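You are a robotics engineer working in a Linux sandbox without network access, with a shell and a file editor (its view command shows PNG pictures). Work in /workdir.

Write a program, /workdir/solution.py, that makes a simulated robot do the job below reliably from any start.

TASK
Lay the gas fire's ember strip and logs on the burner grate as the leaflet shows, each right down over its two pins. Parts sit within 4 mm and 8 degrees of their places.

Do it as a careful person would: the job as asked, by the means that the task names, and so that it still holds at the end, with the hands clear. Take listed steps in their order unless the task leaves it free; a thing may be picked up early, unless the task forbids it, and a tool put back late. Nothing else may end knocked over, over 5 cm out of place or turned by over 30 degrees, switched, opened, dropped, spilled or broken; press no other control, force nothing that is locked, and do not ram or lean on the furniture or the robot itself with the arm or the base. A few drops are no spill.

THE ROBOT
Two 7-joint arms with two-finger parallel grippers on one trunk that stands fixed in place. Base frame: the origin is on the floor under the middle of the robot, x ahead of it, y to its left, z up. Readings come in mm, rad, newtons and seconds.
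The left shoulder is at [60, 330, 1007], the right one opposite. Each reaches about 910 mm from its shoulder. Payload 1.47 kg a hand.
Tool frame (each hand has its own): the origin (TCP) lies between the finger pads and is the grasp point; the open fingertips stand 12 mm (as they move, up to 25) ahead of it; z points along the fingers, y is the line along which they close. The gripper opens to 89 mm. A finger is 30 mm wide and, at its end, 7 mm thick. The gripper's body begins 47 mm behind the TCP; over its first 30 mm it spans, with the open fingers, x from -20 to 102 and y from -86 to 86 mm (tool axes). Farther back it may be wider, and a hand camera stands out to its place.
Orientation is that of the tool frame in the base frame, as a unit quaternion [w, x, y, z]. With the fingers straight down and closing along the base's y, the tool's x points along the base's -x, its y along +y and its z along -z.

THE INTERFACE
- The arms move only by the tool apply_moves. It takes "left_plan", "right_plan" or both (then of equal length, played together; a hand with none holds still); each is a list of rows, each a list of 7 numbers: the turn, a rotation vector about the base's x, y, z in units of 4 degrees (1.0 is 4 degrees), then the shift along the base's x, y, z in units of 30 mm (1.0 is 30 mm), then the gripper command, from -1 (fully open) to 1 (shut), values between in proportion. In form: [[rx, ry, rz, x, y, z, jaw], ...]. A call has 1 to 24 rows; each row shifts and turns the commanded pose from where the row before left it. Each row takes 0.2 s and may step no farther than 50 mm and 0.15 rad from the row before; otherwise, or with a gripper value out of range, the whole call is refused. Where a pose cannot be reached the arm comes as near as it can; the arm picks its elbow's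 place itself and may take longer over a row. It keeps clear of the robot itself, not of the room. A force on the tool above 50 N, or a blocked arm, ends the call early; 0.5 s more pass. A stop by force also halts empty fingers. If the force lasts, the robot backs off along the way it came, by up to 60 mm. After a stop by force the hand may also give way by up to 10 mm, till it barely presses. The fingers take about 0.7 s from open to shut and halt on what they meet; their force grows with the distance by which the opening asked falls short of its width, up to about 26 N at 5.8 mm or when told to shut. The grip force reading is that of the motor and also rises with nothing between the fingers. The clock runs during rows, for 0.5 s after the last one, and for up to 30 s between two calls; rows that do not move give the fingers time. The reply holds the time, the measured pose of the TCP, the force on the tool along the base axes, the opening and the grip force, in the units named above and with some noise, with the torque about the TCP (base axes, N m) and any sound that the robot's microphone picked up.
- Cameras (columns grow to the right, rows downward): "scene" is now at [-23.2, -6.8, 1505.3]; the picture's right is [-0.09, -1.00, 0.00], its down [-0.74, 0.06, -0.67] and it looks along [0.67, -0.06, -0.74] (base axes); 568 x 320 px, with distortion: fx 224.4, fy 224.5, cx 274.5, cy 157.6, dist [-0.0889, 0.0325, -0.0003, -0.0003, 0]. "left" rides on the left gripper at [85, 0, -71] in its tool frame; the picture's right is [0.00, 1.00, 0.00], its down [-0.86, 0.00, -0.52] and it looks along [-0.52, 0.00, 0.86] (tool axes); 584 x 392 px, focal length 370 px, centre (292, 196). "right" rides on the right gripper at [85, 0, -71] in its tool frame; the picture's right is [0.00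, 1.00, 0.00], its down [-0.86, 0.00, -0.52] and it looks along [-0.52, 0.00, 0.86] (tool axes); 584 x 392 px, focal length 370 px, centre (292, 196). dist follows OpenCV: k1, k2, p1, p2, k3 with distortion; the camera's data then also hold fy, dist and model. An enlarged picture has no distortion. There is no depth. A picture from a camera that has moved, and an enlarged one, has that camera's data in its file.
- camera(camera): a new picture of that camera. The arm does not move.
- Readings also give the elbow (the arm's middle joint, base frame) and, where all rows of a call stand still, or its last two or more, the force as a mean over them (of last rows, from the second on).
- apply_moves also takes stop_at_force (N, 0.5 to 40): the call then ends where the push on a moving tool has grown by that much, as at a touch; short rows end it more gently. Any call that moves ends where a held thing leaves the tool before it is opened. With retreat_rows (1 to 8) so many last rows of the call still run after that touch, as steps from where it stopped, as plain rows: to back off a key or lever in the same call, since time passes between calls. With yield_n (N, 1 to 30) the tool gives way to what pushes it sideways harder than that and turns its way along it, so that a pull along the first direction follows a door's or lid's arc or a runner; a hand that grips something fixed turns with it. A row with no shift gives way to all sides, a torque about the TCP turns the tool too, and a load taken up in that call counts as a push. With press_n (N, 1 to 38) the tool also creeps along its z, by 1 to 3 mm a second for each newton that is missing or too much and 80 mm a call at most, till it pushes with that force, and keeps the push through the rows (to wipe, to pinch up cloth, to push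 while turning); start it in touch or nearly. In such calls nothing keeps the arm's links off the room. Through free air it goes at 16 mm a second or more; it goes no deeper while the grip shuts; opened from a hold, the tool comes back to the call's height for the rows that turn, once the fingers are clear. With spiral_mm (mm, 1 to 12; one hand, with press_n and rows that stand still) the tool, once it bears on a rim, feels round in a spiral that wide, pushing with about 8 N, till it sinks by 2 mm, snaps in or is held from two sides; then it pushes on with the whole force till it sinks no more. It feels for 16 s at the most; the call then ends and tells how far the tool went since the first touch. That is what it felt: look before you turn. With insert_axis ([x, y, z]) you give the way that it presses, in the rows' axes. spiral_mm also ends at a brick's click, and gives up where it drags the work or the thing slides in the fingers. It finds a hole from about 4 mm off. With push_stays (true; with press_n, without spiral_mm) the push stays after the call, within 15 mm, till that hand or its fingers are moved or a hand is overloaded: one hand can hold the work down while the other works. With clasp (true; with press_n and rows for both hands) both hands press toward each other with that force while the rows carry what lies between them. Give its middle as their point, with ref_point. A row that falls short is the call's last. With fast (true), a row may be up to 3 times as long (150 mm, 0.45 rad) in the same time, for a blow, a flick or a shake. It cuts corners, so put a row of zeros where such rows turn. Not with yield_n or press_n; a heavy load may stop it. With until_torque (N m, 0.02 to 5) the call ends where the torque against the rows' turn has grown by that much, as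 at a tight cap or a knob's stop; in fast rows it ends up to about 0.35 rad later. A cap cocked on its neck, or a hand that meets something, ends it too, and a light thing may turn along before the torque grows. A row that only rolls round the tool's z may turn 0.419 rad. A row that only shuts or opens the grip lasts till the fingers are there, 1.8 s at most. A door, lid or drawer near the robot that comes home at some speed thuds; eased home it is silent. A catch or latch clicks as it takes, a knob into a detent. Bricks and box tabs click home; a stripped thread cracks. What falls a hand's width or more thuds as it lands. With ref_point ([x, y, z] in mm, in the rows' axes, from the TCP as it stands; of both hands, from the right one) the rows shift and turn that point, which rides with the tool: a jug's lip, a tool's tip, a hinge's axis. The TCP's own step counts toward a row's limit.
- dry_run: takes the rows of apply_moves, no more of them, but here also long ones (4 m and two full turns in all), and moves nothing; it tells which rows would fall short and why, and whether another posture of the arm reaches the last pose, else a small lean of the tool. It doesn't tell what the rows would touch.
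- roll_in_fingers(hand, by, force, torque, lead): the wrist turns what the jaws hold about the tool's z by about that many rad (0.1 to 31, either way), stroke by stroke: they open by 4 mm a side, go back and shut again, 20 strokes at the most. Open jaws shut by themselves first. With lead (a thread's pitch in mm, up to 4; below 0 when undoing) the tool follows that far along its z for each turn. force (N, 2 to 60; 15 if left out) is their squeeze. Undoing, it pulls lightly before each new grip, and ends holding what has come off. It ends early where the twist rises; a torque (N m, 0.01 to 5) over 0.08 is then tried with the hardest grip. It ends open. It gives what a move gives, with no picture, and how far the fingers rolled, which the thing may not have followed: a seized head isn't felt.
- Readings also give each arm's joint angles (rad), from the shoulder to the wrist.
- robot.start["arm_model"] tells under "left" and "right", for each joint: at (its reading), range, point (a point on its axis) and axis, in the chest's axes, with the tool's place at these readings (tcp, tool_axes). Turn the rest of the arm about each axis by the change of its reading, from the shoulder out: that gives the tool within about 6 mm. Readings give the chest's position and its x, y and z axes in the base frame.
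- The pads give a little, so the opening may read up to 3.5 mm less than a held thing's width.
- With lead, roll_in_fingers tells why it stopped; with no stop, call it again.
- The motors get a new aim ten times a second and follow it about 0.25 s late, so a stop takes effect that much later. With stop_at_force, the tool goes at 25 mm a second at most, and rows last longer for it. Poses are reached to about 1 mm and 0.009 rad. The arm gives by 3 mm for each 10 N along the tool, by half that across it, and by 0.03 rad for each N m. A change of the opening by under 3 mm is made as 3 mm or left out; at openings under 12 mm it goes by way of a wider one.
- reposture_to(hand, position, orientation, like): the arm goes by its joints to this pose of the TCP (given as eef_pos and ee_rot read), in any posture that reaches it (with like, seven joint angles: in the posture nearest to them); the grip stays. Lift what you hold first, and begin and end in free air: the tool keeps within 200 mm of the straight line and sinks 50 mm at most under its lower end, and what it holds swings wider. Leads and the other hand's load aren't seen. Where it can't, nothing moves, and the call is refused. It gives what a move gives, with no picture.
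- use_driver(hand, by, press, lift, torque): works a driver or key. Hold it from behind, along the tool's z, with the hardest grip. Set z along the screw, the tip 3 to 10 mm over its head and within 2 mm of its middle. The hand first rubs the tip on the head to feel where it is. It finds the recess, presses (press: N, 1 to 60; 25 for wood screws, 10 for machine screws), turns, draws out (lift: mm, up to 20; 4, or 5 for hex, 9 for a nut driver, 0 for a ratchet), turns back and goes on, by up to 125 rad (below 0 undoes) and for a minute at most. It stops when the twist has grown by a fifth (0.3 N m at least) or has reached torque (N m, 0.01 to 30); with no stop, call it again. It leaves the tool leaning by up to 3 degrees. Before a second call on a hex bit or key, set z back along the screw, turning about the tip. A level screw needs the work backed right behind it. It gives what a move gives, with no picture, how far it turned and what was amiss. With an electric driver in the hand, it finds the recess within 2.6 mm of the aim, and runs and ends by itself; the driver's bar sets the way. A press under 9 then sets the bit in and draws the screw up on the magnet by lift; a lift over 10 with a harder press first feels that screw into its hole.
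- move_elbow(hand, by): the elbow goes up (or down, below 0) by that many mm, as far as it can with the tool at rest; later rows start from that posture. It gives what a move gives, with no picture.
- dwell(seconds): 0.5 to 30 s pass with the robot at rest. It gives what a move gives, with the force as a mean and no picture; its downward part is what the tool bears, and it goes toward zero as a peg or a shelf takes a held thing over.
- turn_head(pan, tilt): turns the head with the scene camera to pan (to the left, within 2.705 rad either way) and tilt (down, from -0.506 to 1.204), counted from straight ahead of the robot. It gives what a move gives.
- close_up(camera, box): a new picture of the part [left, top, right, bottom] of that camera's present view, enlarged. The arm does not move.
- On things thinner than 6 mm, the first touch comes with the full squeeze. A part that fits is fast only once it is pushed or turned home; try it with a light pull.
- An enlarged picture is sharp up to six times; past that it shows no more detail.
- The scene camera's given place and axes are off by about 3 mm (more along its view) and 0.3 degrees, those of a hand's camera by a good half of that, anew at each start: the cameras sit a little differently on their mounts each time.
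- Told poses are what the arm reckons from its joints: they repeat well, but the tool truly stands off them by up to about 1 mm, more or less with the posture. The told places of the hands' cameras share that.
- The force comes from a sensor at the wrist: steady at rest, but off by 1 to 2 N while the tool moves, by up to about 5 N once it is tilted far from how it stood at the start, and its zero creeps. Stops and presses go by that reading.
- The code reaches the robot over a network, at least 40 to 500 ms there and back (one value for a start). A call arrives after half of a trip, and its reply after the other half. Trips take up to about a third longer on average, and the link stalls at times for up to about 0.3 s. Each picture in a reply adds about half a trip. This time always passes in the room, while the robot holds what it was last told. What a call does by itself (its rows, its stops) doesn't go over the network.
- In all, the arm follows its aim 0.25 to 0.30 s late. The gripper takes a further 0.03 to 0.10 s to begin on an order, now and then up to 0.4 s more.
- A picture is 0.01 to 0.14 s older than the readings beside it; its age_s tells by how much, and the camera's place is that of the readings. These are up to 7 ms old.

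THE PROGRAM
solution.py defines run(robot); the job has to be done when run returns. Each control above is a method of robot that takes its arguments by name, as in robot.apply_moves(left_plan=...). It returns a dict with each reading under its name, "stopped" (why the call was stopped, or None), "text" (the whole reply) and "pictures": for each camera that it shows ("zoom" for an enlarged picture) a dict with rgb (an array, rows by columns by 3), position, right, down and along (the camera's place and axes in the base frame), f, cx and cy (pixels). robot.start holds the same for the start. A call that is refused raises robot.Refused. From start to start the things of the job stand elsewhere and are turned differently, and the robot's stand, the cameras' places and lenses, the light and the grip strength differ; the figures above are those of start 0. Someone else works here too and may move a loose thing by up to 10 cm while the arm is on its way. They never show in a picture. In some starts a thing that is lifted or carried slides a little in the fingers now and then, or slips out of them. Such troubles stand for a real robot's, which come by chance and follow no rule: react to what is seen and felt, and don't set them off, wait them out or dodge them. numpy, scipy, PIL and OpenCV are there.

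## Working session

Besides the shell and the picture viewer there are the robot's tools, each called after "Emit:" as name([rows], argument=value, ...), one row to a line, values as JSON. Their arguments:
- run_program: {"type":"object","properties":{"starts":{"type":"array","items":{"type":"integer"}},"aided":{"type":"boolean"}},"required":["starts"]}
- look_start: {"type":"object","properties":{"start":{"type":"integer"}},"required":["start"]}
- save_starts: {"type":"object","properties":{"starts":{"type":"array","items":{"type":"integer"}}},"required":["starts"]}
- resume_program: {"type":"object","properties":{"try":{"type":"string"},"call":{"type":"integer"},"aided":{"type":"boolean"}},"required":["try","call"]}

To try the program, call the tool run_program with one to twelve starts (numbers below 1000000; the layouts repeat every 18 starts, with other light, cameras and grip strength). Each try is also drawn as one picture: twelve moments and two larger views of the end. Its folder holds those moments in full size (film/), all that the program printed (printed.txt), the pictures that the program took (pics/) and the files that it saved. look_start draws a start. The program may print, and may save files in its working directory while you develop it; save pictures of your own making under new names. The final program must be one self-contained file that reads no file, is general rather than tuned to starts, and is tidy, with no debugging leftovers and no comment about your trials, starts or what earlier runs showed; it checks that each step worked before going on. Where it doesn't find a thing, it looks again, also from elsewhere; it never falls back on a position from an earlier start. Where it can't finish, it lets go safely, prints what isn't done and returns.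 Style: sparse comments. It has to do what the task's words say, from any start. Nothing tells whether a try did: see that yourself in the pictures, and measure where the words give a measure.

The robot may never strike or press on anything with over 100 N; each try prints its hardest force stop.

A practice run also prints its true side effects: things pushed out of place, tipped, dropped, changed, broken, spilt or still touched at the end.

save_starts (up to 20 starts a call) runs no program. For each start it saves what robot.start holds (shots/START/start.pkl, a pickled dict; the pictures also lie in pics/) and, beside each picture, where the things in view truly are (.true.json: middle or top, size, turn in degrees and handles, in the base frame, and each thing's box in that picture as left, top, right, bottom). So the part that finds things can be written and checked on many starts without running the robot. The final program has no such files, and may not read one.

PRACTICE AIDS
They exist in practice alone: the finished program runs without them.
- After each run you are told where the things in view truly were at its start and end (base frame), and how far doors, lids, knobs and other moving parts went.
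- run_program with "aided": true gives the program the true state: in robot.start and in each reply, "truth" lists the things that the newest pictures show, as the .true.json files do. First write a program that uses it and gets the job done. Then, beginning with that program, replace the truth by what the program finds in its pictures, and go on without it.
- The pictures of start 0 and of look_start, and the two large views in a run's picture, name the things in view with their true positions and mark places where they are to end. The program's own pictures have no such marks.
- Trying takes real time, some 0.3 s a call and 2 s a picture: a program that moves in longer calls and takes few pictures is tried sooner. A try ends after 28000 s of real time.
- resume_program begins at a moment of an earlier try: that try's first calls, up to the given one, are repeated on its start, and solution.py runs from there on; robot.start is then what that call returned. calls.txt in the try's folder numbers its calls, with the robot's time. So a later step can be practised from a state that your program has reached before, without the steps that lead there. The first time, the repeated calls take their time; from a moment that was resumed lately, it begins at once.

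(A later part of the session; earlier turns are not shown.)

```bash
cd /workdir && sed -n 155,258p src/b_vision.py; cat src/c_rig.py
```

```text
    pitch = 0.25 if reach < 20 else 0.5
    ticks = np.arange(-int((reach + 7) / pitch), int((reach + 7) / pitch) + 1) * pitch
    grid = np.stack(np.meshgrid(ticks, ticks), -1)
    scale = view.data["f"] / np.linalg.norm(guess - view.eye)
    grey = cv2.GaussianBlur(view.grey, (0, 0), max(0.6, 0.1 * scale))
    patch = cv2.GaussianBlur(np.log(view.sample(grey, guess + grid @ plane) + 8), (0, 0), 0.3 / pitch)
    slope = np.nan_to_num(np.stack(np.gradient(patch, pitch)[::-1], -1))
    slope /= np.linalg.norm(slope, axis=-1, keepdims=True) + 0.08
    near = grid[abs(ticks) < 6][:, abs(ticks) < 6]
    ring = np.exp(-0.5 * ((np.linalg.norm(near, axis=-1) - HOLE_RADIUS) / 0.35) ** 2)
    kernel = unit(near) * (ring / ring.sum())[..., None]
    score = sum(cv2.filter2D(slope[..., k], -1, kernel[..., k]) for k in (0, 1))
    score[np.linalg.norm(grid, axis=-1) > reach] = 0

    around = np.arange(72) * np.pi / 36
    basis = np.stack([np.cos(around), np.sin(around), np.ones(72)], 1)
    steps = np.linspace(-1.3, 1.3, 53)
    while score.max() > 0.3:
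        middle, radius = grid[np.unravel_index(score.argmax(), score.shape)], HOLE_RADIUS
        score[np.linalg.norm(grid - middle, axis=-1) < HOLE_RADIUS] = 0
        for _ in range(2):
            spokes = middle + basis[:, None, :2] * (radius + steps)[:, None]
            profile = cv2.GaussianBlur(view.sample(grey, guess + spokes @ plane), (0, 0), 3, sigmaY=0.8)
            rise = np.nan_to_num(np.gradient(profile, axis=1))
            rim, usable = steps[rise.argmax(1)], rise.max(1) > 0
            weight = usable * 1.0
            for width in (0.6, 0.3, 0.2, 0.15, 0.15):
                change = np.linalg.lstsq(basis * weight[:, None], rim * weight, rcond=None)[0]
                error = np.abs(rim - basis @ change)
                weight = usable / (1 + (error / width) ** 2)
            middle, radius = middle + change[:2], radius + change[2]
        if (usable & (error < 0.3 + 0.15 / scale)).mean() > 0.7:
            yield guess + middle @ plane, radius


def sight_hole(view, frame, hole, reach):
    for middle, radius in dark_circles(view, apply(frame, hole), frame[:3, :2].T, reach):
        far = np.linalg.norm(middle - view.eye)
        blur = 0.05 + 0.3 * far / view.data["f"]
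        if abs(radius - HOLE_RADIUS) < 0.3 + blur + HOLE_RADIUS * reach / far:
            place = view.eye + (middle - view.eye) * HOLE_RADIUS / radius
            return sighting_of(view, hole, place, 0.4, far * blur / HOLE_RADIUS)
    return None


def sight_holes(views, part, frame, reach):
    """Each hole as the first of the views that finds it has it."""
    sightings = []
    for hole in holes_of(part):
        point = apply(frame, hole)
        showing = sorted((view for view in views if view.border(point) > 0), key=lambda view: -view.border(point))
        sightings += itertools.islice(filter(None, (sight_hole(view, frame, hole, reach) for view in showing)), 1)
    return sightings


def level_pose(part, sightings, z):
    """The part lying level at height z with its holes on the two lines of sight, if they fit it."""
    if len(sightings) < 2:
        return None
    a, b = [at_height(s.view.eye, apply(s.view.frame, s.seen[0]), z + part.height) for s in sightings]
    if abs(np.linalg.norm(b - a) - part.span) > 1.8:
        return None
    return level((a + b) / 2 - UP * part.height, np.arctan2(b[1] - a[1], b[0] - a[0]))


def fit_level(part, frame, views):
    """frame moved in its own plane onto the holes as the views show them."""
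    sightings = [sighting for view in views for sighting in sight_holes([view], part, frame, 6)]
    return fit_pose(frame, sightings, np.array([3, 3, 0, 0, 0, 1.5 / part.span]))[0]


def contour(solids, eye):
    """Points on the boxes' edges that bound them as seen from eye, and the ways outward there."""
    points, normals = [], []
    for (frame, half, _), k, si, sj in itertools.product(solids, range(3), (-1, 1), (-1, 1)):
        i, j, source = (k + 1) % 3, (k + 2) % 3, local(frame, eye)
        if (si * source[i] > half[i]) == (sj * source[j] > half[j]):
            continue
        edge = np.zeros((max(2, int(half[k] / 2)), 3))
        edge[:, k] = np.linspace(3 - half[k], half[k] - 3, len(edge))
        edge[:, i], edge[:, j] = si * half[i], sj * half[j]
        out = unit(np.cross(np.eye(3)[k], edge - source))
        points.append(apply(frame, edge))
        normals.append(out * np.sign(out[:, [i]] * si + out[:, [j]] * sj) @ frame[:3, :3].T)
    return np.vstack(points), np.vstack(normals)


def sight_grate(view, frame, reach, others=()):
    """The steps from dark to light near the grate's expected outline, and how many were looked for."""
    points, out = contour(grate_body(frame), view.eye)
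    mask = view.silhouette(grate_body(frame) + list(others))
    free = (view.sample(mask, points + 2.5 * out) == 0) & (view.sample(mask, points + 5 * out) == 0)
    free &= points[:, 2] > TABLE_Z + 35  # lower edges merge with the shadow
    steps = np.arange(-reach - 1.5, reach + 1.55, 0.1)
    lines = points[:, None] + steps[:, None] * out[:, None]
    profile = view.sample(cv2.GaussianBlur(view.grey, (0, 0), 0.8), lines)
    rise = np.nan_to_num(np.gradient(cv2.GaussianBlur(profile, (0, 1), 2.5), axis=1))
    row, best = np.arange(len(points)), rise[:, 15:-15].argmax(1) + 15
    good = free & (profile[row, best + 14] + 10 > 1.6 * (profile[row, best - 14] + 10))
    sighting = Sighting(view, local(frame, points[good]), local(view.frame, lines[row, best][good]),
                        out[good] @ view.frame[:3, :3] / 0.3)
    return sighting, free.sum()



# ---------------------------------------------------------------- the robot

FULL_OPENING = 88.8
HAND_CAMERA = pose((85, 0, -71), rot([0, -0.544, 0]) @ rot([0, 0, np.pi / 2]))


class Setback(Exception):
    """A step didn't work."""


def shoulder(hand):
    return np.array([60.0, 330.0 * SIDE[hand], 1007.0])


def spare_reach(hand, tools):
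    """How much farther the arm could stretch at these tool poses."""
    along = tools[..., :3, 2]
    back = shoulder(hand) - (tools[..., :3, 3] - 247 * along)
    axial = (back * along).sum(-1)
    return 644 - np.hypot(np.linalg.norm(back - axial[..., None] * along, axis=-1) - 76, axial)


def wrist_bend(hand, tools):
    """How far the wrist bends down at these tool poses; carried through zero, it may flip over."""
    along = tools[..., :3, 2]
    arm = unit(tools[..., :3, 3] - 247 * along - shoulder(hand))
    forearm = np.arcsin(arm[..., 2]) - np.arccos(0.992 - spare_reach(hand, tools).clip(0) / 649) - 0.155
    return forearm - np.arctan2(along[..., 2], (along * unit(arm * (1, 1, 0))).sum(-1))


def outward(hand, point):
    return unit((point - shoulder(hand)) * (1, 1, 0))


def drawn_in(hand, tool):
    while spare_reach(hand, tool) < 0 and np.linalg.norm((tool[:3, 3] - shoulder(hand))[:2]) > 300:
        tool = shifted(tool, -3 * outward(hand, tool[:3, 3]))
    return tool


def backed(tool, by):
    return tool @ pose((0, 0, -by))


def finger_reach(opening):
    return np.sqrt(55.0 ** 2 - (opening / 2 - 8.9) ** 2) - 30.0


class Arm:
    def __init__(self, model, chest):
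        self.at, self.axes = np.array(model["at"]), unit(np.array(model["axis"]))
        self.points = np.array(model["point"]) + chest
        self.tool = pose(np.array(model["tcp"]) + chest, np.array(model["tool_axes"]).T)

    def forward(self, angles):
        frame, points, axes = np.eye(4), [], []
        for point, axis, turn in zip(self.points, self.axes, rot(self.axes * (angles - self.at)[:, None])):
            points.append(apply(frame, point))
            axes.append(frame[:3, :3] @ axis)
            frame = frame @ pose(point - turn @ point, turn)
        return frame @ self.tool, np.array(points), np.array(axes)

    def posture(self, target):
        """Joint angles for this tool pose, with the elbow up and the forearm untwisted."""
        angles, stiffness = np.array([0, 0.5, 0, 1.4, 0, 1.2, 0]), np.array([0.05, 0, 1, 0, 0.5, 0, 0])
        for step in range(80):
            tool, points, axes = self.forward(angles)
            error = np.r_[(target - tool)[:3, 3] / 300, rotvec(target[:3, :3] @ tool[:3, :3].T)]
            jacobian = np.vstack([np.cross(axes, tool[:3, 3] - points).T / 300, axes.T])
            change = jacobian.T @ np.linalg.solve(jacobian @ jacobian.T + 1e-3 * np.eye(6), error)
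            if step < 60:
                idle = np.linalg.svd(jacobian)[2][-1]
                change -= 0.5 * idle * (idle @ (stiffness * angles))
            angles = angles + change * min(1, 0.3 / (abs(change).max() + 1e-9))
            angles[3] = max(angles[3], 0.45)
        angles[6] = wrap(angles[6])
        return angles


class Rig:
    """The robot with its latest readings, what it was last told, and its cameras' errors."""

    SWING_HEIGHT = TABLE_Z + 250

    def __init__(self, robot):
        self.robot, self.state = robot, robot.start
        self.arms = {hand: Arm(robot.start["arm_model"][hand], robot.start["chest position"]) for hand in SIDE}
        self.aims = {hand: self.tool(hand) for hand in SIDE}
        self.openings = dict.fromkeys(SIDE, FULL_OPENING)
        self.mounts = {camera: np.zeros(6) for camera in ("scene", *SIDE)}
        self.overview = None

    def tool(self, hand):
        w, x, y, z = self.state[hand + "_ee_rot"]
        return pose(self.state[hand + "_eef_pos"], Rotation.from_quat([x, y, z, w]).as_matrix())

    def opening(self, hand):
        return self.state[hand + "_opening"]

    def wrench(self, hand):
        return np.array([self.state[hand + "_ft_force"], self.state[hand + "_moment"]])

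    def move(self, hand, path=(), opening=None, stride=40.0, rest=0, **options):
        """Goes straight from pose to pose, at most stride in a row; gives why it was stopped, or None."""
        if opening is not None:
            self.openings[hand] = min(opening, FULL_OPENING)
        jaw, rows = float(1 - 2 * self.openings[hand] / FULL_OPENING), []
        for target in path:
            shift, turn = (target - self.aims[hand])[:3, 3], rotvec(target[:3, :3] @ self.aims[hand][:3, :3].T)
            count = int(max(np.linalg.norm(shift) / stride, np.linalg.norm(turn) / 0.14)) + 1
            rows += [(np.r_[np.degrees(turn) / 4, shift / 30] / count).tolist() + [jaw]] * count
            self.aims[hand] = target
        rows += [[0.0] * 6 + [jaw]] * rest
        for first in range(0, len(rows), 24):
            self.state = self.robot.apply_moves(**{hand + "_plan": rows[first:first + 24]}, **options)
            if self.state["stopped"]:
                self.aims[hand] = self.tool(hand)
                return self.state["stopped"]
        return None

    def lag(self, hand):
        return np.linalg.norm((self.tool(hand) - self.aims[hand])[:3, 3])

    def go(self, hand, path, **options):
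        stopped = self.move(hand, path, **options)
        if not stopped and self.lag(hand) > 5:
            stopped = self.move(hand, rest=3)
        if stopped or self.lag(hand) > 5:
            self.aims[hand] = self.tool(hand)
            raise Setback(f"the {hand} hand didn't arrive: {stopped or 'out of reach'}")

    def raised(self, hand, tool):
        return drawn_in(hand, shifted(tool, UP * max(0, self.SWING_HEIGHT - tool[2, 3])))

    def swing(self, hand, target):
        """Goes to target over the top of everything, and arrives in an easy posture."""
        if self.tool(hand)[2, 3] < self.SWING_HEIGHT - 10:
            self.move(hand, [self.raised(hand, self.tool(hand))])
        above = self.raised(hand, target)
        x, y, z, w = Rotation.from_matrix(above[:3, :3]).as_quat().tolist()
        try:
            self.state = self.robot.reposture_to(hand=hand, position=above[:3, 3].tolist(), orientation=[w, x, y, z],
                                                 like=self.arms[hand].posture(above).tolist())
            self.aims[hand] = self.tool(hand) if self.state["stopped"] else above
        except self.robot.Refused:
            self.move(hand, [above])

    def park(self, hand):
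        aside = pose((260, 560 * SIDE[hand], 1020), tool_axes(0.87 * SIDE[hand], 0.09))
        if np.linalg.norm((self.tool(hand) - aside)[:3, 3]) > 10:
            self.swing(hand, aside)

    def look(self, camera):
        return View(self.robot.camera(camera=camera)["pictures"][camera], self.mounts[camera])

    def zoom(self, camera, whole, points, margin=0.0):
        """An enlarged view of the points, of which whole is the camera's present view."""
        pixels = whole.project((np.reshape(points, (-1, 1, 3)) + margin * CORNERS).reshape(-1, 3))
        low = np.clip(pixels.min(0), 0, whole.size - 16)
        box = np.r_[low, np.clip(pixels.max(0), low + 16, whole.size)].tolist()
        return View(self.robot.close_up(camera=camera, box=box)["pictures"]["zoom"], self.mounts[camera])

    def face_table(self, pan):
        self.state = self.robot.turn_head(pan=pan, tilt=0.8)
        self.state = self.robot.dwell(seconds=0.5)
        self.overview = self.look("scene")

    def table_views(self):
        return [self.zoom("scene", self.overview, middle + CORNERS * (165, 195, 0))
                for middle in lattice((590, 890), (-640, -280, 80, 440), (TABLE_Z + 20,))]
```

```bash
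cd /workdir && cat src/d_plan.py src/e_world.py
```

```text
# ---------------------------------------------------------------- planning

SAG = 10.0  # room under a carried part for sliding in the fingers
MOST_ROLL = 1.25  # by which one grip can roll a part and still set it right down


class Relief:
    """How high the things on the table stand, grown by a margin, on a grid of millimetres."""

    CORNER, SHAPE = np.array([200, -1100]), np.array([1000, 2000])

    def __init__(self, solids, margin):
        self.top = np.full(self.SHAPE, TABLE_Z + margin - 1.5, np.float32)
        around = np.arange(16) * np.pi / 8
        faces = np.vstack([np.stack([0 * around, np.cos(around), np.sin(around)], 1), [[1, 0, 0], [-1, 0, 0]]])
        for frame, half, radius in solids:
            corners = apply(frame, CORNERS * (half + margin))[:, :2] - self.CORNER
            low, high = np.clip([corners.min(0), corners.max(0) + 2], 0, self.SHAPE).astype(int)
            x, y = np.ogrid[low[0]:high[0], low[1]:high[1]]
            x, y = x + self.CORNER[0] - frame[0, 3], y + self.CORNER[1] - frame[1, 3]
            roof, floor = np.inf, -np.inf
            for face in faces if radius else faces[abs(faces).max(1) > 0.99]:
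                out = abs(face) @ (half - (0, radius, radius)) + radius * np.linalg.norm(face[1:]) + margin
                nx, ny, nz = frame[:3, :3] @ face
                if nz >= 0:
                    roof = np.minimum(roof, (out - nx * x - ny * y) / (nz + 1e-6))
                else:
                    floor = np.maximum(floor, (out - nx * x - ny * y) / (nz - 1e-6))
            patch = self.top[low[0]:high[0], low[1]:high[1]]
            np.maximum(patch, np.where(roof > floor, roof + frame[2, 3], 0), out=patch)

    def lack(self, points):
        """How far each set of points would have to rise to be clear."""
        cells = np.clip((points[..., :2] - self.CORNER + 0.5).astype(int), 0, self.SHAPE - 1)
        return (self.top[cells[..., 0], cells[..., 1]] - points[..., 2]).max(-1)


# A finger's points are counted from the inner edge of its tip; the housing's lie in the tool frame.
FINGER = np.vstack([lattice(np.linspace(-16, 16, 7), (0, 7), (0,)), lattice((-8, 0, 8), (10, 13), (-8,)),
                    lattice((-13, 0, 13), (16,), (-42,)), lattice((-6, 6), (24,), (-49,)),
                    lattice((-6, 6), (32,), (-57,)), lattice((0,), (40,), (-64,)), lattice((0,), (48,), (-72,))])
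HOUSING = np.vstack([lattice(np.linspace(-20, 28, 7), (-50, -30, -10, 0, 10, 30, 50), (-47,)),
                     lattice((-52, -42, -32), (-17, 0, 17), (-80,)), lattice((72, 83, 94, 105), (-20, 0, 20), (-64,)),
                     lattice((105,), (-20, 20), (-97,)), lattice((-50, 0, 50), (-50, 0, 50), (-130, -240))])


def gripper_points(openings):
    openings = np.asarray(openings, float)[..., None]
    finger = FINGER + np.stack([0 * openings, openings / 2, finger_reach(openings - 6)], -1)
    return np.concatenate([finger, finger * (1, -1, 1), HOUSING + 0 * finger[..., :1, :]], -2)


# tool: its pose in the part's frame; width: the part's between the fingers
Grip = namedtuple("Grip", "tool width cost")
Errand = namedtuple("Errand", "cost hand grip start goal path")
# The shut fingers go from the tool pose first to last on a part's back, which rolls it.
Stroke = namedtuple("Stroke", "hand first last")


def pick(grips, which):
    return Grip(*(column[which] for column in grips))


def cheapest(costs, count):
    order = np.argsort(costs)[:count]
    return order[np.isfinite(costs[order])]


@lru_cache(None)
def grips_of(part, around=0):
    """All the ways to hold the part from about that many degrees round it, as one Grip of arrays."""
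    offsets = [x for x in (12, 25, 38, 55, 75) if x < part.length / 2 - 30] + [min(part.length / 2 - 17, 110)]
    offsets = np.array([x for x in offsets if x * part.height < 2700])
    rolls = np.array([6, 12, 16, 20, 24, 28, 31, 35])
    facing, pitch, roll, offset, depth = lattice(
        (0, np.pi), np.radians([-10, 0, 10, 20, 30, 40, 52]), np.radians(around + np.r_[0, rolls, -rolls]),
        np.r_[0, offsets, -offsets], [x for x in (-2.5, 0, 1.5, 3, 5, 7.5, 10, 13, 17) if x < part.height / 2 - 2]).T
    axes, width = tool_axes(facing, pitch, roll), breadth(part, roll)
    places = np.outer(offset, (1, 0, 0)) + UP * part.height / 2 - axes[:, :, 2] * (finger_reach(width) - depth)[:, None]
    tools = pose(places, axes)

    skew = abs(wrap(4 * roll)) / 4
    bite = depth + 8 * np.tan(abs(pitch).clip(0, 0.7)) - 0.2 * width * np.sin(skew)
    heft = part.length * part.width * part.height / 4e5
    holes = apply_all(np.linalg.inv(tools @ HAND_CAMERA), holes_of(part))
    blind = (abs(holes[..., 1]) + 8 > 0.53 * holes[..., 2]).all(1)
    costs = (skew / 0.3) ** 2 + 0.8 * (skew > 0.01) + (pitch / 0.5) ** 2 + (offset * heft / 25) ** 2 + 1.2 * blind
    costs += ((10 - bite).clip(0) / 4) ** 2 + (17 - bite).clip(0) / 15 + 3 * (abs(offset) > min(part.length / 2 - 30, 80))

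    clear = distance(solids_of(part.name, np.eye(4)), apply_all(tools, HOUSING)).min(1) > 4
    for stud in part.studs:
        x, y, z = apply_all(np.linalg.inv(tools), lattice((stud,), (0,), part.height + np.array([5, PIN_HEIGHT]))).T
        clear &= ((abs(x) > 21) | (abs(y) < width / 2 - 4) | (z > finger_reach(width) + 4)).all(0)
    return pick(Grip(tools, width, costs), clear)


def landings(part, roll):
    """The poses in which to put down a part that is rolled by that much, and their costs."""
    sides = np.copysign([0, np.pi / 2, np.pi - MOST_ROLL], roll)
    return [(lying(part, side), 5 * abs(side)) for side in sides if abs(side - roll) <= MOST_ROLL]


class Planner:
    """Finds a hand, a grip and a way for one part among all the other things."""

    def __init__(self, part, solids, table, eye, shunned=()):
        self.part, self.table, self.eye, self.shunned = part, table, eye, shunned
        self.tight, self.easy, self.wide = [Relief(solids, margin) for margin in (1.5, 4.0, 14.0)]

    def crowding(self, tools, openings):
        """The cost of coming close to things with the hand at these poses and on its way out of them."""
        points, along = apply_all(tools, gripper_points(openings)), tools[:, None, :3, 2]
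        points = np.concatenate([points - back * along for back in (0, 12, 30, 60)], 1)
        return np.where(self.tight.lack(points) > 0, np.inf, 0.7 * (self.easy.lack(points) > 0))

    @staticmethod
    def strain(hand, tools):
        spare = np.minimum(spare_reach(hand, tools), spare_reach(hand, shifted(tools, 40 * UP)))
        facing = (unit(tools[..., :3, 0] * (1, 1, 0)) * outward(hand, tools[..., :3, 3])).sum(-1)
        costs = 0.3 * (1 - facing) + (1 - spare / 12).clip(0) + 8 * (0.15 - wrist_bend(hand, tools)).clip(0)
        return np.where((spare > 0) & (facing > -0.8), costs, np.inf)

    def priced(self, hand, grips, frame):
        """The grips that work where the part lies at frame, with what they cost there added."""
        grips = grips._replace(cost=grips.cost + self.strain(hand, frame @ grips.tool))
        grips = pick(grips, np.isfinite(grips.cost))
        grips = grips._replace(cost=grips.cost + self.crowding(frame @ grips.tool, grips.width + 6))
        return pick(grips, cheapest(grips.cost, None))

    def takings(self, start):
        around = -15 * round(np.degrees(roll_of(start)) / 15) if abs(roll_of(start)) > 0.3 else 0
        grips = grips_of(self.part, around)
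        for grip in self.shunned:
            unlike = np.linalg.norm((grips.tool - grip.tool) / (0.3, 0.3, 0.3, 15), axis=(1, 2))
            grips = grips._replace(cost=grips.cost + 3 * np.exp(-unlike ** 2 / 2))
        return {hand: self.priced(hand, grips, start) for hand in SIDE}

    def ease(self, start):
        return min(grips.cost.min(initial=99) for grips in self.takings(start).values())

    def widest_opening(self, tool, width):
        openings = width + np.array([20, 14, 10, 8, 6])
        costs = self.crowding(np.array([tool] * len(openings)), openings)
        return openings[costs.argmin() if np.isfinite(costs).any() else -1]

    def path(self, hand, grip, start, goal):
        """The cost and the part's poses of a low way over the table from above start to above goal."""
        first, last = middle_of(self.part, start), middle_of(self.part, goal)
        turn, shift = rotvec(last[:3, :3] @ first[:3, :3].T), (last - first)[:3, 3]
        points = np.vstack([skin_of(self.part), apply(grip.tool, gripper_points(grip.width))])
        share = np.linspace(0, 1, int(np.linalg.norm(shift) / 25 + np.linalg.norm(turn) / 0.15) + 6)[:, None]
        best = (np.inf, None)
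        for bulge, haste in lattice((0, 25, 50, 90, 130, 180), (1, 0.7, 1.6)):
            places = first[:3, 3] + share * shift
            places -= bulge * np.sin(np.pi * share) * outward(hand, places)
            frames = pose(places, rot(share ** haste * turn) @ first[:3, :3]) @ pose(-UP * self.part.height / 2)
            height = frames[:, 2, 3] + np.maximum(self.wide.lack(apply_all(frames, points)), -shift[2] * share[:, 0])
            height = np.max([height, np.r_[height[1:], 0], np.r_[0, height[:-1]]], 0) + SAG
            frames[:, 2, 3] = np.minimum(np.maximum.accumulate(height), np.maximum.accumulate(height[::-1])[::-1])
            margins = edge_margin(self.table, places)
            tools = frames @ grip.tool
            facing = (unit(tools[:, :3, 0] * (1, 1, 0)) * outward(hand, tools[:, :3, 3])).sum(1)
            if spare_reach(hand, tools).min() > -2 and facing.min() > -0.85 and margins.min() >= min(60, margins[0]):
                cost = (height.max() - TABLE_Z + 0.2 * bulge + 3 * abs(haste - 1)) / 100 + 0.2 * np.linalg.norm(turn)
                cost += 40 * max(0, 0.08 - wrist_bend(hand, tools).min())
                best = min(best, (cost, frames), key=lambda found: found[0])
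        return best

    def first_workable(self, choices, start):
        """The cheapest errand from the first few of the (cost, hand, grip, goal) that have a way."""
        errands = []
        for cost, hand, grip, goal in sorted(choices, key=lambda choice: choice[0]):
            extra, path = self.path(hand, grip, start, goal)
            if path is not None:
                errands.append(Errand(cost + extra, hand, grip, start, goal, path))
            if len(errands) == 4:
                break
        return min(errands, key=lambda errand: errand.cost, default=None)

    def free_spots(self, shyness):
        """Poses on the table with room for the part and in plain sight, and what it costs that things are near."""
        x, y, yaw = lattice(range(520, 880, 20), range(-700, 500, 25), np.arange(12) * np.pi / 6).T
        frames = pose(np.stack([x, y, 0 * x + TABLE_Z], 1), rot(np.outer(yaw, UP)))
        outline = skin_of(self.part)[::4] * (1, 1, 0) + UP * 15
        points = apply_all(frames, outline * (1, 1.5, 1))
        frames = frames[(self.wide.lack(points) < 0) & (edge_margin(self.table, points).min(1) > 25)]
        holes = apply_all(frames, holes_of(self.part))
        rays = np.concatenate([holes + far * unit(self.eye - holes) for far in range(0, 240, 10)], 1)
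        frames = frames[self.wide.lack(rays) < 0]
        nearness = sum(shyness * (self.wide.lack(apply_all(frames, outline * (1.1, k, 1))) > 0) for k in (2.5, 3.5))
        rolling_off = edge_margin(self.table, apply_all(frames, lattice((0,), (-160, 160), (0,)))).min(1).clip(None, 0)
        return frames, nearness - rolling_off / 30

    def to_seat(self, start, seat):
        choices = []
        for (hand, grips), goal in itertools.product(self.takings(start).items(), (seat, seat @ HALF_TURN)):
            grips = self.priced(hand, grips, goal)
            choices += [(cost, hand, pick(grips, number), goal) for number, cost in enumerate(grips.cost[:30])]
        return self.first_workable(choices, start)

    def best_at(self, hand, grips, frames, exact):
        """The least cost of the first of the grips at each of the frames, and which grip has it."""
        grips = pick(grips, slice(100 if exact else 30))
        tools = frames[:, None] @ grips.tool
        costs = grips.cost + self.strain(hand, tools)
        if exact:
            costs += [self.crowding(row, grips.width + 6) for row in tools]
        return costs.min(1), costs.argmin(1)

    def to_spot(self, start, seat):
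        """The errand that brings the part to where it is easiest to take to its seat from, and rights it."""
        spots, toll = self.free_spots(0.5 if start[2, 2] > 0.5 else 2.5)
        far = np.linalg.norm((spots - start)[:, :3, 3], axis=1)
        toll += 2 + far / 300 + 0.2 * abs(spots - start)[:, :2, 0].sum(1) + 5 * (far < 60) * (start[2, 2] > 0.99)
        onward = [(hand, self.priced(hand, grips_of(self.part), goal)) for hand in SIDE for goal in (seat, seat @ HALF_TURN)]
        legs = []
        for (hand, grips), (landing, cost) in itertools.product(self.takings(start).items(), landings(self.part, roll_of(start))):
            grips = pick(grips, apply_all(landing @ grips.tool, gripper_points(grips.width + 6))[..., 2].min(1) > 0)
            if len(grips.cost):
                legs.append((hand, grips, landing, cost))

        def totals(exact):
            later = np.min([self.best_at(hand, grips, spots, exact)[0] for hand, grips in onward if len(grips.cost)], 0)
            for hand, grips, landing, cost in legs:
                least, numbers = self.best_at(hand, grips, spots @ landing, exact)
                yield 0.4 * least + cost + later + toll, numbers

        if not (legs and len(spots) and any(len(grips.cost) for _, grips in onward)):
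            return None
        short = np.argsort(np.min([total for total, _ in totals(False)], 0))[:50]
        spots, toll = spots[short], toll[short]
        choices = []
        for (hand, grips, landing, _), (total, numbers) in zip(legs, totals(True)):
            for k in cheapest(total, 30):
                stranded = landing[2, 2] < 0.9 and not self.stroke(spots[k] @ landing)
                choices.append((total[k] + 10 * stranded, hand, pick(grips, numbers[k]), spots[k] @ landing))
        return self.first_workable(choices, start)

    def stroke(self, start):
        """How to roll a part that lies on its side on the table back toward upright; or None."""
        part, roll = self.part, roll_of(start)
        flat, radius = level((*middle_of(part, start)[:2, 3], TABLE_Z), yaw_of(start)), 0.26 * (part.width + part.height)
        if abs(roll) < 0.45 or middle_of(part, start)[2, 3] > TABLE_Z + radius + 5 or abs(start[2, 0]) > 0.03:
            return None
        if abs(roll) > 2.6 and part.height < 0.8 * part.width:  # on so flat a back it only slides
            return None
        way, travel = np.sign(roll), radius * max(abs(roll) - 0.25, 0.45)
        if travel > 42:
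            travel -= radius * 1.45
        landed = apply(flat @ pose((0, way * travel, 4)), skin_of(part))
        if self.tight.lack(landed) > 0 or edge_margin(self.table, landed).min() < 15:
            return None
        heading, lean, offset = lattice((-np.pi / 2, np.pi / 2), np.linspace(-0.5, 0.5, 5), (0, -22, 22, -34, 34)).T
        tips = np.stack([offset, 0 * offset - way * (travel / 2 + 2), 0 * offset + breadth(part, roll + np.pi / 2)], 1)
        firsts = backed(flat @ pose(tips, tool_axes(heading, 0.0, lean)), finger_reach(0))
        lasts = shifted(firsts, 2 * way * travel * flat[:3, 1])
        costs = (lean / 0.4) ** 2 + abs(offset) / 30
        costs += sum(self.crowding(shifted(tools, -8 * UP), 0 * lean + 6) for tools in (firsts, (firsts + lasts) / 2, lasts))
        for stud in part.studs:
            costs[abs(offset - stud) < 20 + PIN_HEIGHT * np.tan(abs(lean))] = np.inf
        costs = np.array([costs + self.strain(hand, firsts) + self.strain(hand, lasts) for hand in SIDE])
        hand, best = np.unravel_index(costs.argmin(), costs.shape)
        return Stroke(list(SIDE)[hand], firsts[best], lasts[best]) if np.isfinite(costs).any() else None

    def errand(self, start, seat):
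        direct = self.to_seat(start, seat) if start[2, 2] > 0.98 else None
        if direct and direct.cost < 6:
            return direct
        return min(filter(None, (direct, self.to_spot(start, seat))), key=lambda errand: errand.cost, default=None)


# ---------------------------------------------------------------- keeping track of things

def viewpoint(hand, point, spin=0.0, lean=0.0, sway=0.0):
    """A tool pose whose camera looks at point, leaning outward by at least lean and sideways by sway."""
    away = outward(hand, point)
    for lean in np.arange(lean, 1.2, 0.03):
        axes = rot(away * sway) @ rot(np.cross(away, UP) * lean) @ tool_axes(np.arctan2(away[1], away[0]) + spin, 0.544)
        tool = pose(point - axes @ apply(HAND_CAMERA, (0, 0, 370)), axes)
        if spare_reach(hand, tool) > 15:
            break
    return tool


class World:
    """Where the things are, and the ways to find that out."""

    def __init__(self, rig):
        self.rig = rig
        self.frames, self.barks, self.laid = {}, {}, []
        self.table, self.leaflet, self.map = None, [], None

    def solids(self, but=None):
        return self.leaflet + [solid for name, frame in self.frames.items() if name != but for solid in solids_of(name, frame)]

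    def bounds(self):
        """Stand-ins for whatever stands beside the table."""
        sides = self.table[:, 1].min() - 330, self.table[:, 1].max() + 330
        return [Solid(pose((700, y, 1000)), np.array([500.0, 200.0, 1000.0])) for y in sides]

    def visit(self, hand, tool):
        self.rig.swing(hand, tool)
        self.rig.move(hand, [tool], opening=FULL_OPENING, rest=2)
        return self.rig.look(hand)

    def views_around(self, point, sways):
        hand = "left" if point[1] > 0 else "right"
        relief, views = Relief(self.solids() + self.bounds(), 45), []
        for sway in sways:
            for share, farther in lattice((1, 0.6), (0, 60, 120)):
                tool = drawn_in(hand, backed(viewpoint(hand, point, sway=sway * share), farther))
                if relief.lack(apply(tool, gripper_points(FULL_OPENING))) < 0 and tool[2, 3] > point[2] + 110:
                    views.append(self.visit(hand, tool))
                    break
        self.rig.park(hand)
        return views

    def find_grate(self, views, plan):
        """The grate's pose and the share of its outline that fits."""
        free = plan.inside(self.table) & ~plan.hidden_by(self.leaflet)
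        chance = sum(plan.chance[name] for name in {GRATE, "charred log", *self.laid})
        _, middle, yaw = plan.find_bar(chance * free, 365, 210)
        middle = at_height(plan.eye, middle, TABLE_Z + 28) - 28 * UP
        return max((fit_grate(views, level(middle, yaw + turn), (14, 8, 4, 2)) for turn in (0, np.pi)), key=lambda fit: fit[1])

    def explore(self):
        """Finds the table and the grate, sets the cameras right by the grate, then finds the parts."""
        rig = self.rig
        for hand in SIDE:
            rig.park(hand)
        for pan in (-0.1, 0.2, -0.4):
            rig.face_table(pan)
            views = rig.table_views()
            plan = TableMap(views)
            self.table = plan.table_top()
            self.leaflet = plan.leaflet(self.table)
            frame, share = self.find_grate(views, plan)
            say("grate share %.2f" % share)  #DBG
            if share > 0.3:
                break
        else:
            raise Setback("the grate is not to be seen")
        views = [rig.zoom("scene", rig.overview, apply(frame, (x, -15, 45) + CORNERS * (105, 130, 30))) for x in (-90, 90)]
        for hand in SIDE:
            for spin, lean in ((0, 0.2), (1.4, 0.3), (2.3, 0.6), (-1.4, 0.6)):
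                views.append(self.visit(hand, viewpoint(hand, apply(frame, (0, -10, 45)), spin * SIDE[hand], lean)))
            rig.park(hand)
        self.frames[GRATE], share = calibrate(views, rig.mounts, frame)
        say("mounts", {k: v * [1, 1, 1, 1e3, 1e3, 1e3] for k, v in rig.mounts.items()}, "share %.2f" % share, versus(GRATE, self.frames[GRATE]))  #DBG
        if share < 0.3:
            raise Setback("the cameras don't agree on where the grate is")
        self.survey()
        for name, part in PARTS.items():
            if not part.studs and name in self.frames:
                for view in self.views_around(self.frames[name][:3, 3], (0,)):
                    self.barks[name] = Bark(part, view, fit_level(part, self.frames[name], [view]))

    def survey(self, handled=None, goal=None):
        """Brings everything up to date after a part was handled; goal is where it was let go, if it got there."""
        views = self.rig.table_views()
        before, self.map = self.map, TableMap(views)
        changed = self.map.changes(before) if before else ~self.map.hidden_by(self.solids())
        known = handled and handled.name in self.frames
        explained = solids_of(handled.name, self.frames.pop(handled.name)) if known else []
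        self.follow_grate(views)
        if handled:
            if not self.confirm(handled, goal, views):
                self.search(handled, goal, changed | self.map.hidden_by(explained))
            self.judge(handled)
            if handled.name in self.frames:
                explained += solids_of(handled.name, self.frames[handled.name])
        unexplained = changed & ~self.map.hidden_by([Solid(solid.frame, solid.half + 10) for solid in explained])
        for name, part in PARTS.items():
            old = self.frames.get(name)
            place = self.map.hidden_by([] if old is None else solids_of(name, old))
            share = unexplained[place].mean() if place.any() else 1.0
            if part is handled or share < (0.6 if name in self.laid else 0.08) or self.confirm(part, old, views):
                continue
            self.search(part, old if share < 0.3 else None, changed | place, [] if before else views)
            self.judge(part)

    def follow_grate(self, views):
        old, others = self.frames[GRATE], self.solids(but=GRATE)
        _, standing = fit_grate(views, old, (2,), others)
        frame, share = fit_grate(views, old, (8, 4, 2), others)
        if max(standing, share) < 0.15:
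            frame, share = fit_grate(views, self.find_grate(views, self.map)[0], (2,), others)
        say("     grate %.2f %.2f" % (standing, share), off(old, frame))  #DBG
        if share > standing + 0.15:
            for name in (GRATE, *self.laid):
                self.frames[name] = frame @ np.linalg.inv(old) @ self.frames[name]

    def confirm(self, part, expected, views):
        """Whether the head sees the part upright where it is expected."""
        if expected is None or expected[2, 2] < 0.999:
            return False
        frame = level_pose(part, sight_holes(views, part, expected, 5), expected[2, 3])
        if frame is None:
            closer = self.rig.zoom("scene", self.rig.overview, apply(expected, holes_of(part)), 15)
            frame = level_pose(part, sight_holes([closer], part, expected, 5), expected[2, 3])
        if frame is None or gap(part, frame, expected) > 2.5:
            return False
        self.frames[part.name] = frame
        return True

    def search(self, part, expected, changed, views=()):
        """Looks for the part; its pose stays as it is if it isn't found."""
        best = 0.7
        for guess in self.guesses(part, expected, changed):
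            frame, clarity = (None, 0.0) if guess is None else self.inspect(part, guess, views)
            if clarity > best:
                self.frames[part.name], best = frame, clarity
                if not views: say("  found", part.name, "%s roll %.0f pitch %.0f clarity %.1f %s" % (middle_of(part, frame)[:3, 3], np.degrees(roll_of(frame)), np.degrees(np.arcsin(frame[2, 0])), clarity, versus(part.name, frame)))  #DBG
            if best >= 1:
                return
        say("  NOT FOUND", best, part.name, TRUE.get(part.name))  #DBG

    def guesses(self, part, expected, changed):
        """Yields rough poses of the part, or None; looks with a hand's camera once the head's has no more."""
        others = self.solids(but=part.name)
        relief = Relief(others, 0)
        yield expected
        yield self.map.find_part(part, self.table, changed & ~self.map.hidden_by(self.leaflet), relief)
        yield self.map.find_part(part, self.table, ~self.map.hidden_by(others), relief)
        for aside in ((100, 0, 0), (50, -400, 0), (0, 400, 0)):
            for view in self.views_around(self.frames[GRATE][:3, 3] + aside + 60 * UP, (0,)):
                plan = TableMap([view])
                yield plan.find_part(part, self.table, ~plan.hidden_by(others), relief)
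                yield plan.find_part(part, self.table, ~plan.hidden_by(self.leaflet), relief)

    def inspect(self, part, guess, views):
        """The part's pose near guess and how clearly it is seen. The views will do if nothing has upset it."""
        frame = level_pose(part, sight_holes(views, part, guess, 30), TABLE_Z)
        if frame is not None:
            return frame, 1.0
        middle = middle_of(part, guess)[:3, 3]
        views = [self.rig.zoom("scene", self.rig.overview, middle, part.length / 2 + 20)]
        views += self.views_around(middle, (0.6, 0, -0.6))
        witnesses = [Witness(part, view, self.table, self.solids()) for view in views]
        frame, clarity = locate(part, witnesses, guess, self.barks.get(part.name))
        x, y, z = middle_of(part, frame)[:3, 3] - UP * part.height / 2
        for ground in (TABLE_Z, self.seat(part)[2, 3]):
            if abs(z - ground) + abs(frame[2, 0]) * part.span / 2 < 3 and abs(roll_of(frame)) < 0.18:
                frame = fit_level(part, level((x, y, ground), yaw_of(frame)), views)
        return frame, clarity

    def seat(self, part):
        carriers = {name: self.frames[name] if name in (GRATE, *self.laid) else self.seat(PARTS[name]) for name, _, _ in part.pins}
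        return seat_of(part, carriers)

    def judge(self, part):
        """Counts the part as laid if it is right down over its pins."""
        self.laid = [name for name in self.laid if name != part.name]
        frame, seat = self.frames.get(part.name), self.seat(part)
        if frame is not None and gap(part, frame, seat) < 3.5:
            say("  SEATED %.1f" % gap(part, frame, seat), versus(part.name, frame))  #DBG
            self.laid.append(part.name)
            # The pins tell about as much as the cameras do.
            askew = wrap(2 * (yaw_of(frame) - yaw_of(seat))) / 2
            self.frames[part.name] = level((frame + seat)[:3, 3] / 2, yaw_of(seat) + askew / 2)
```

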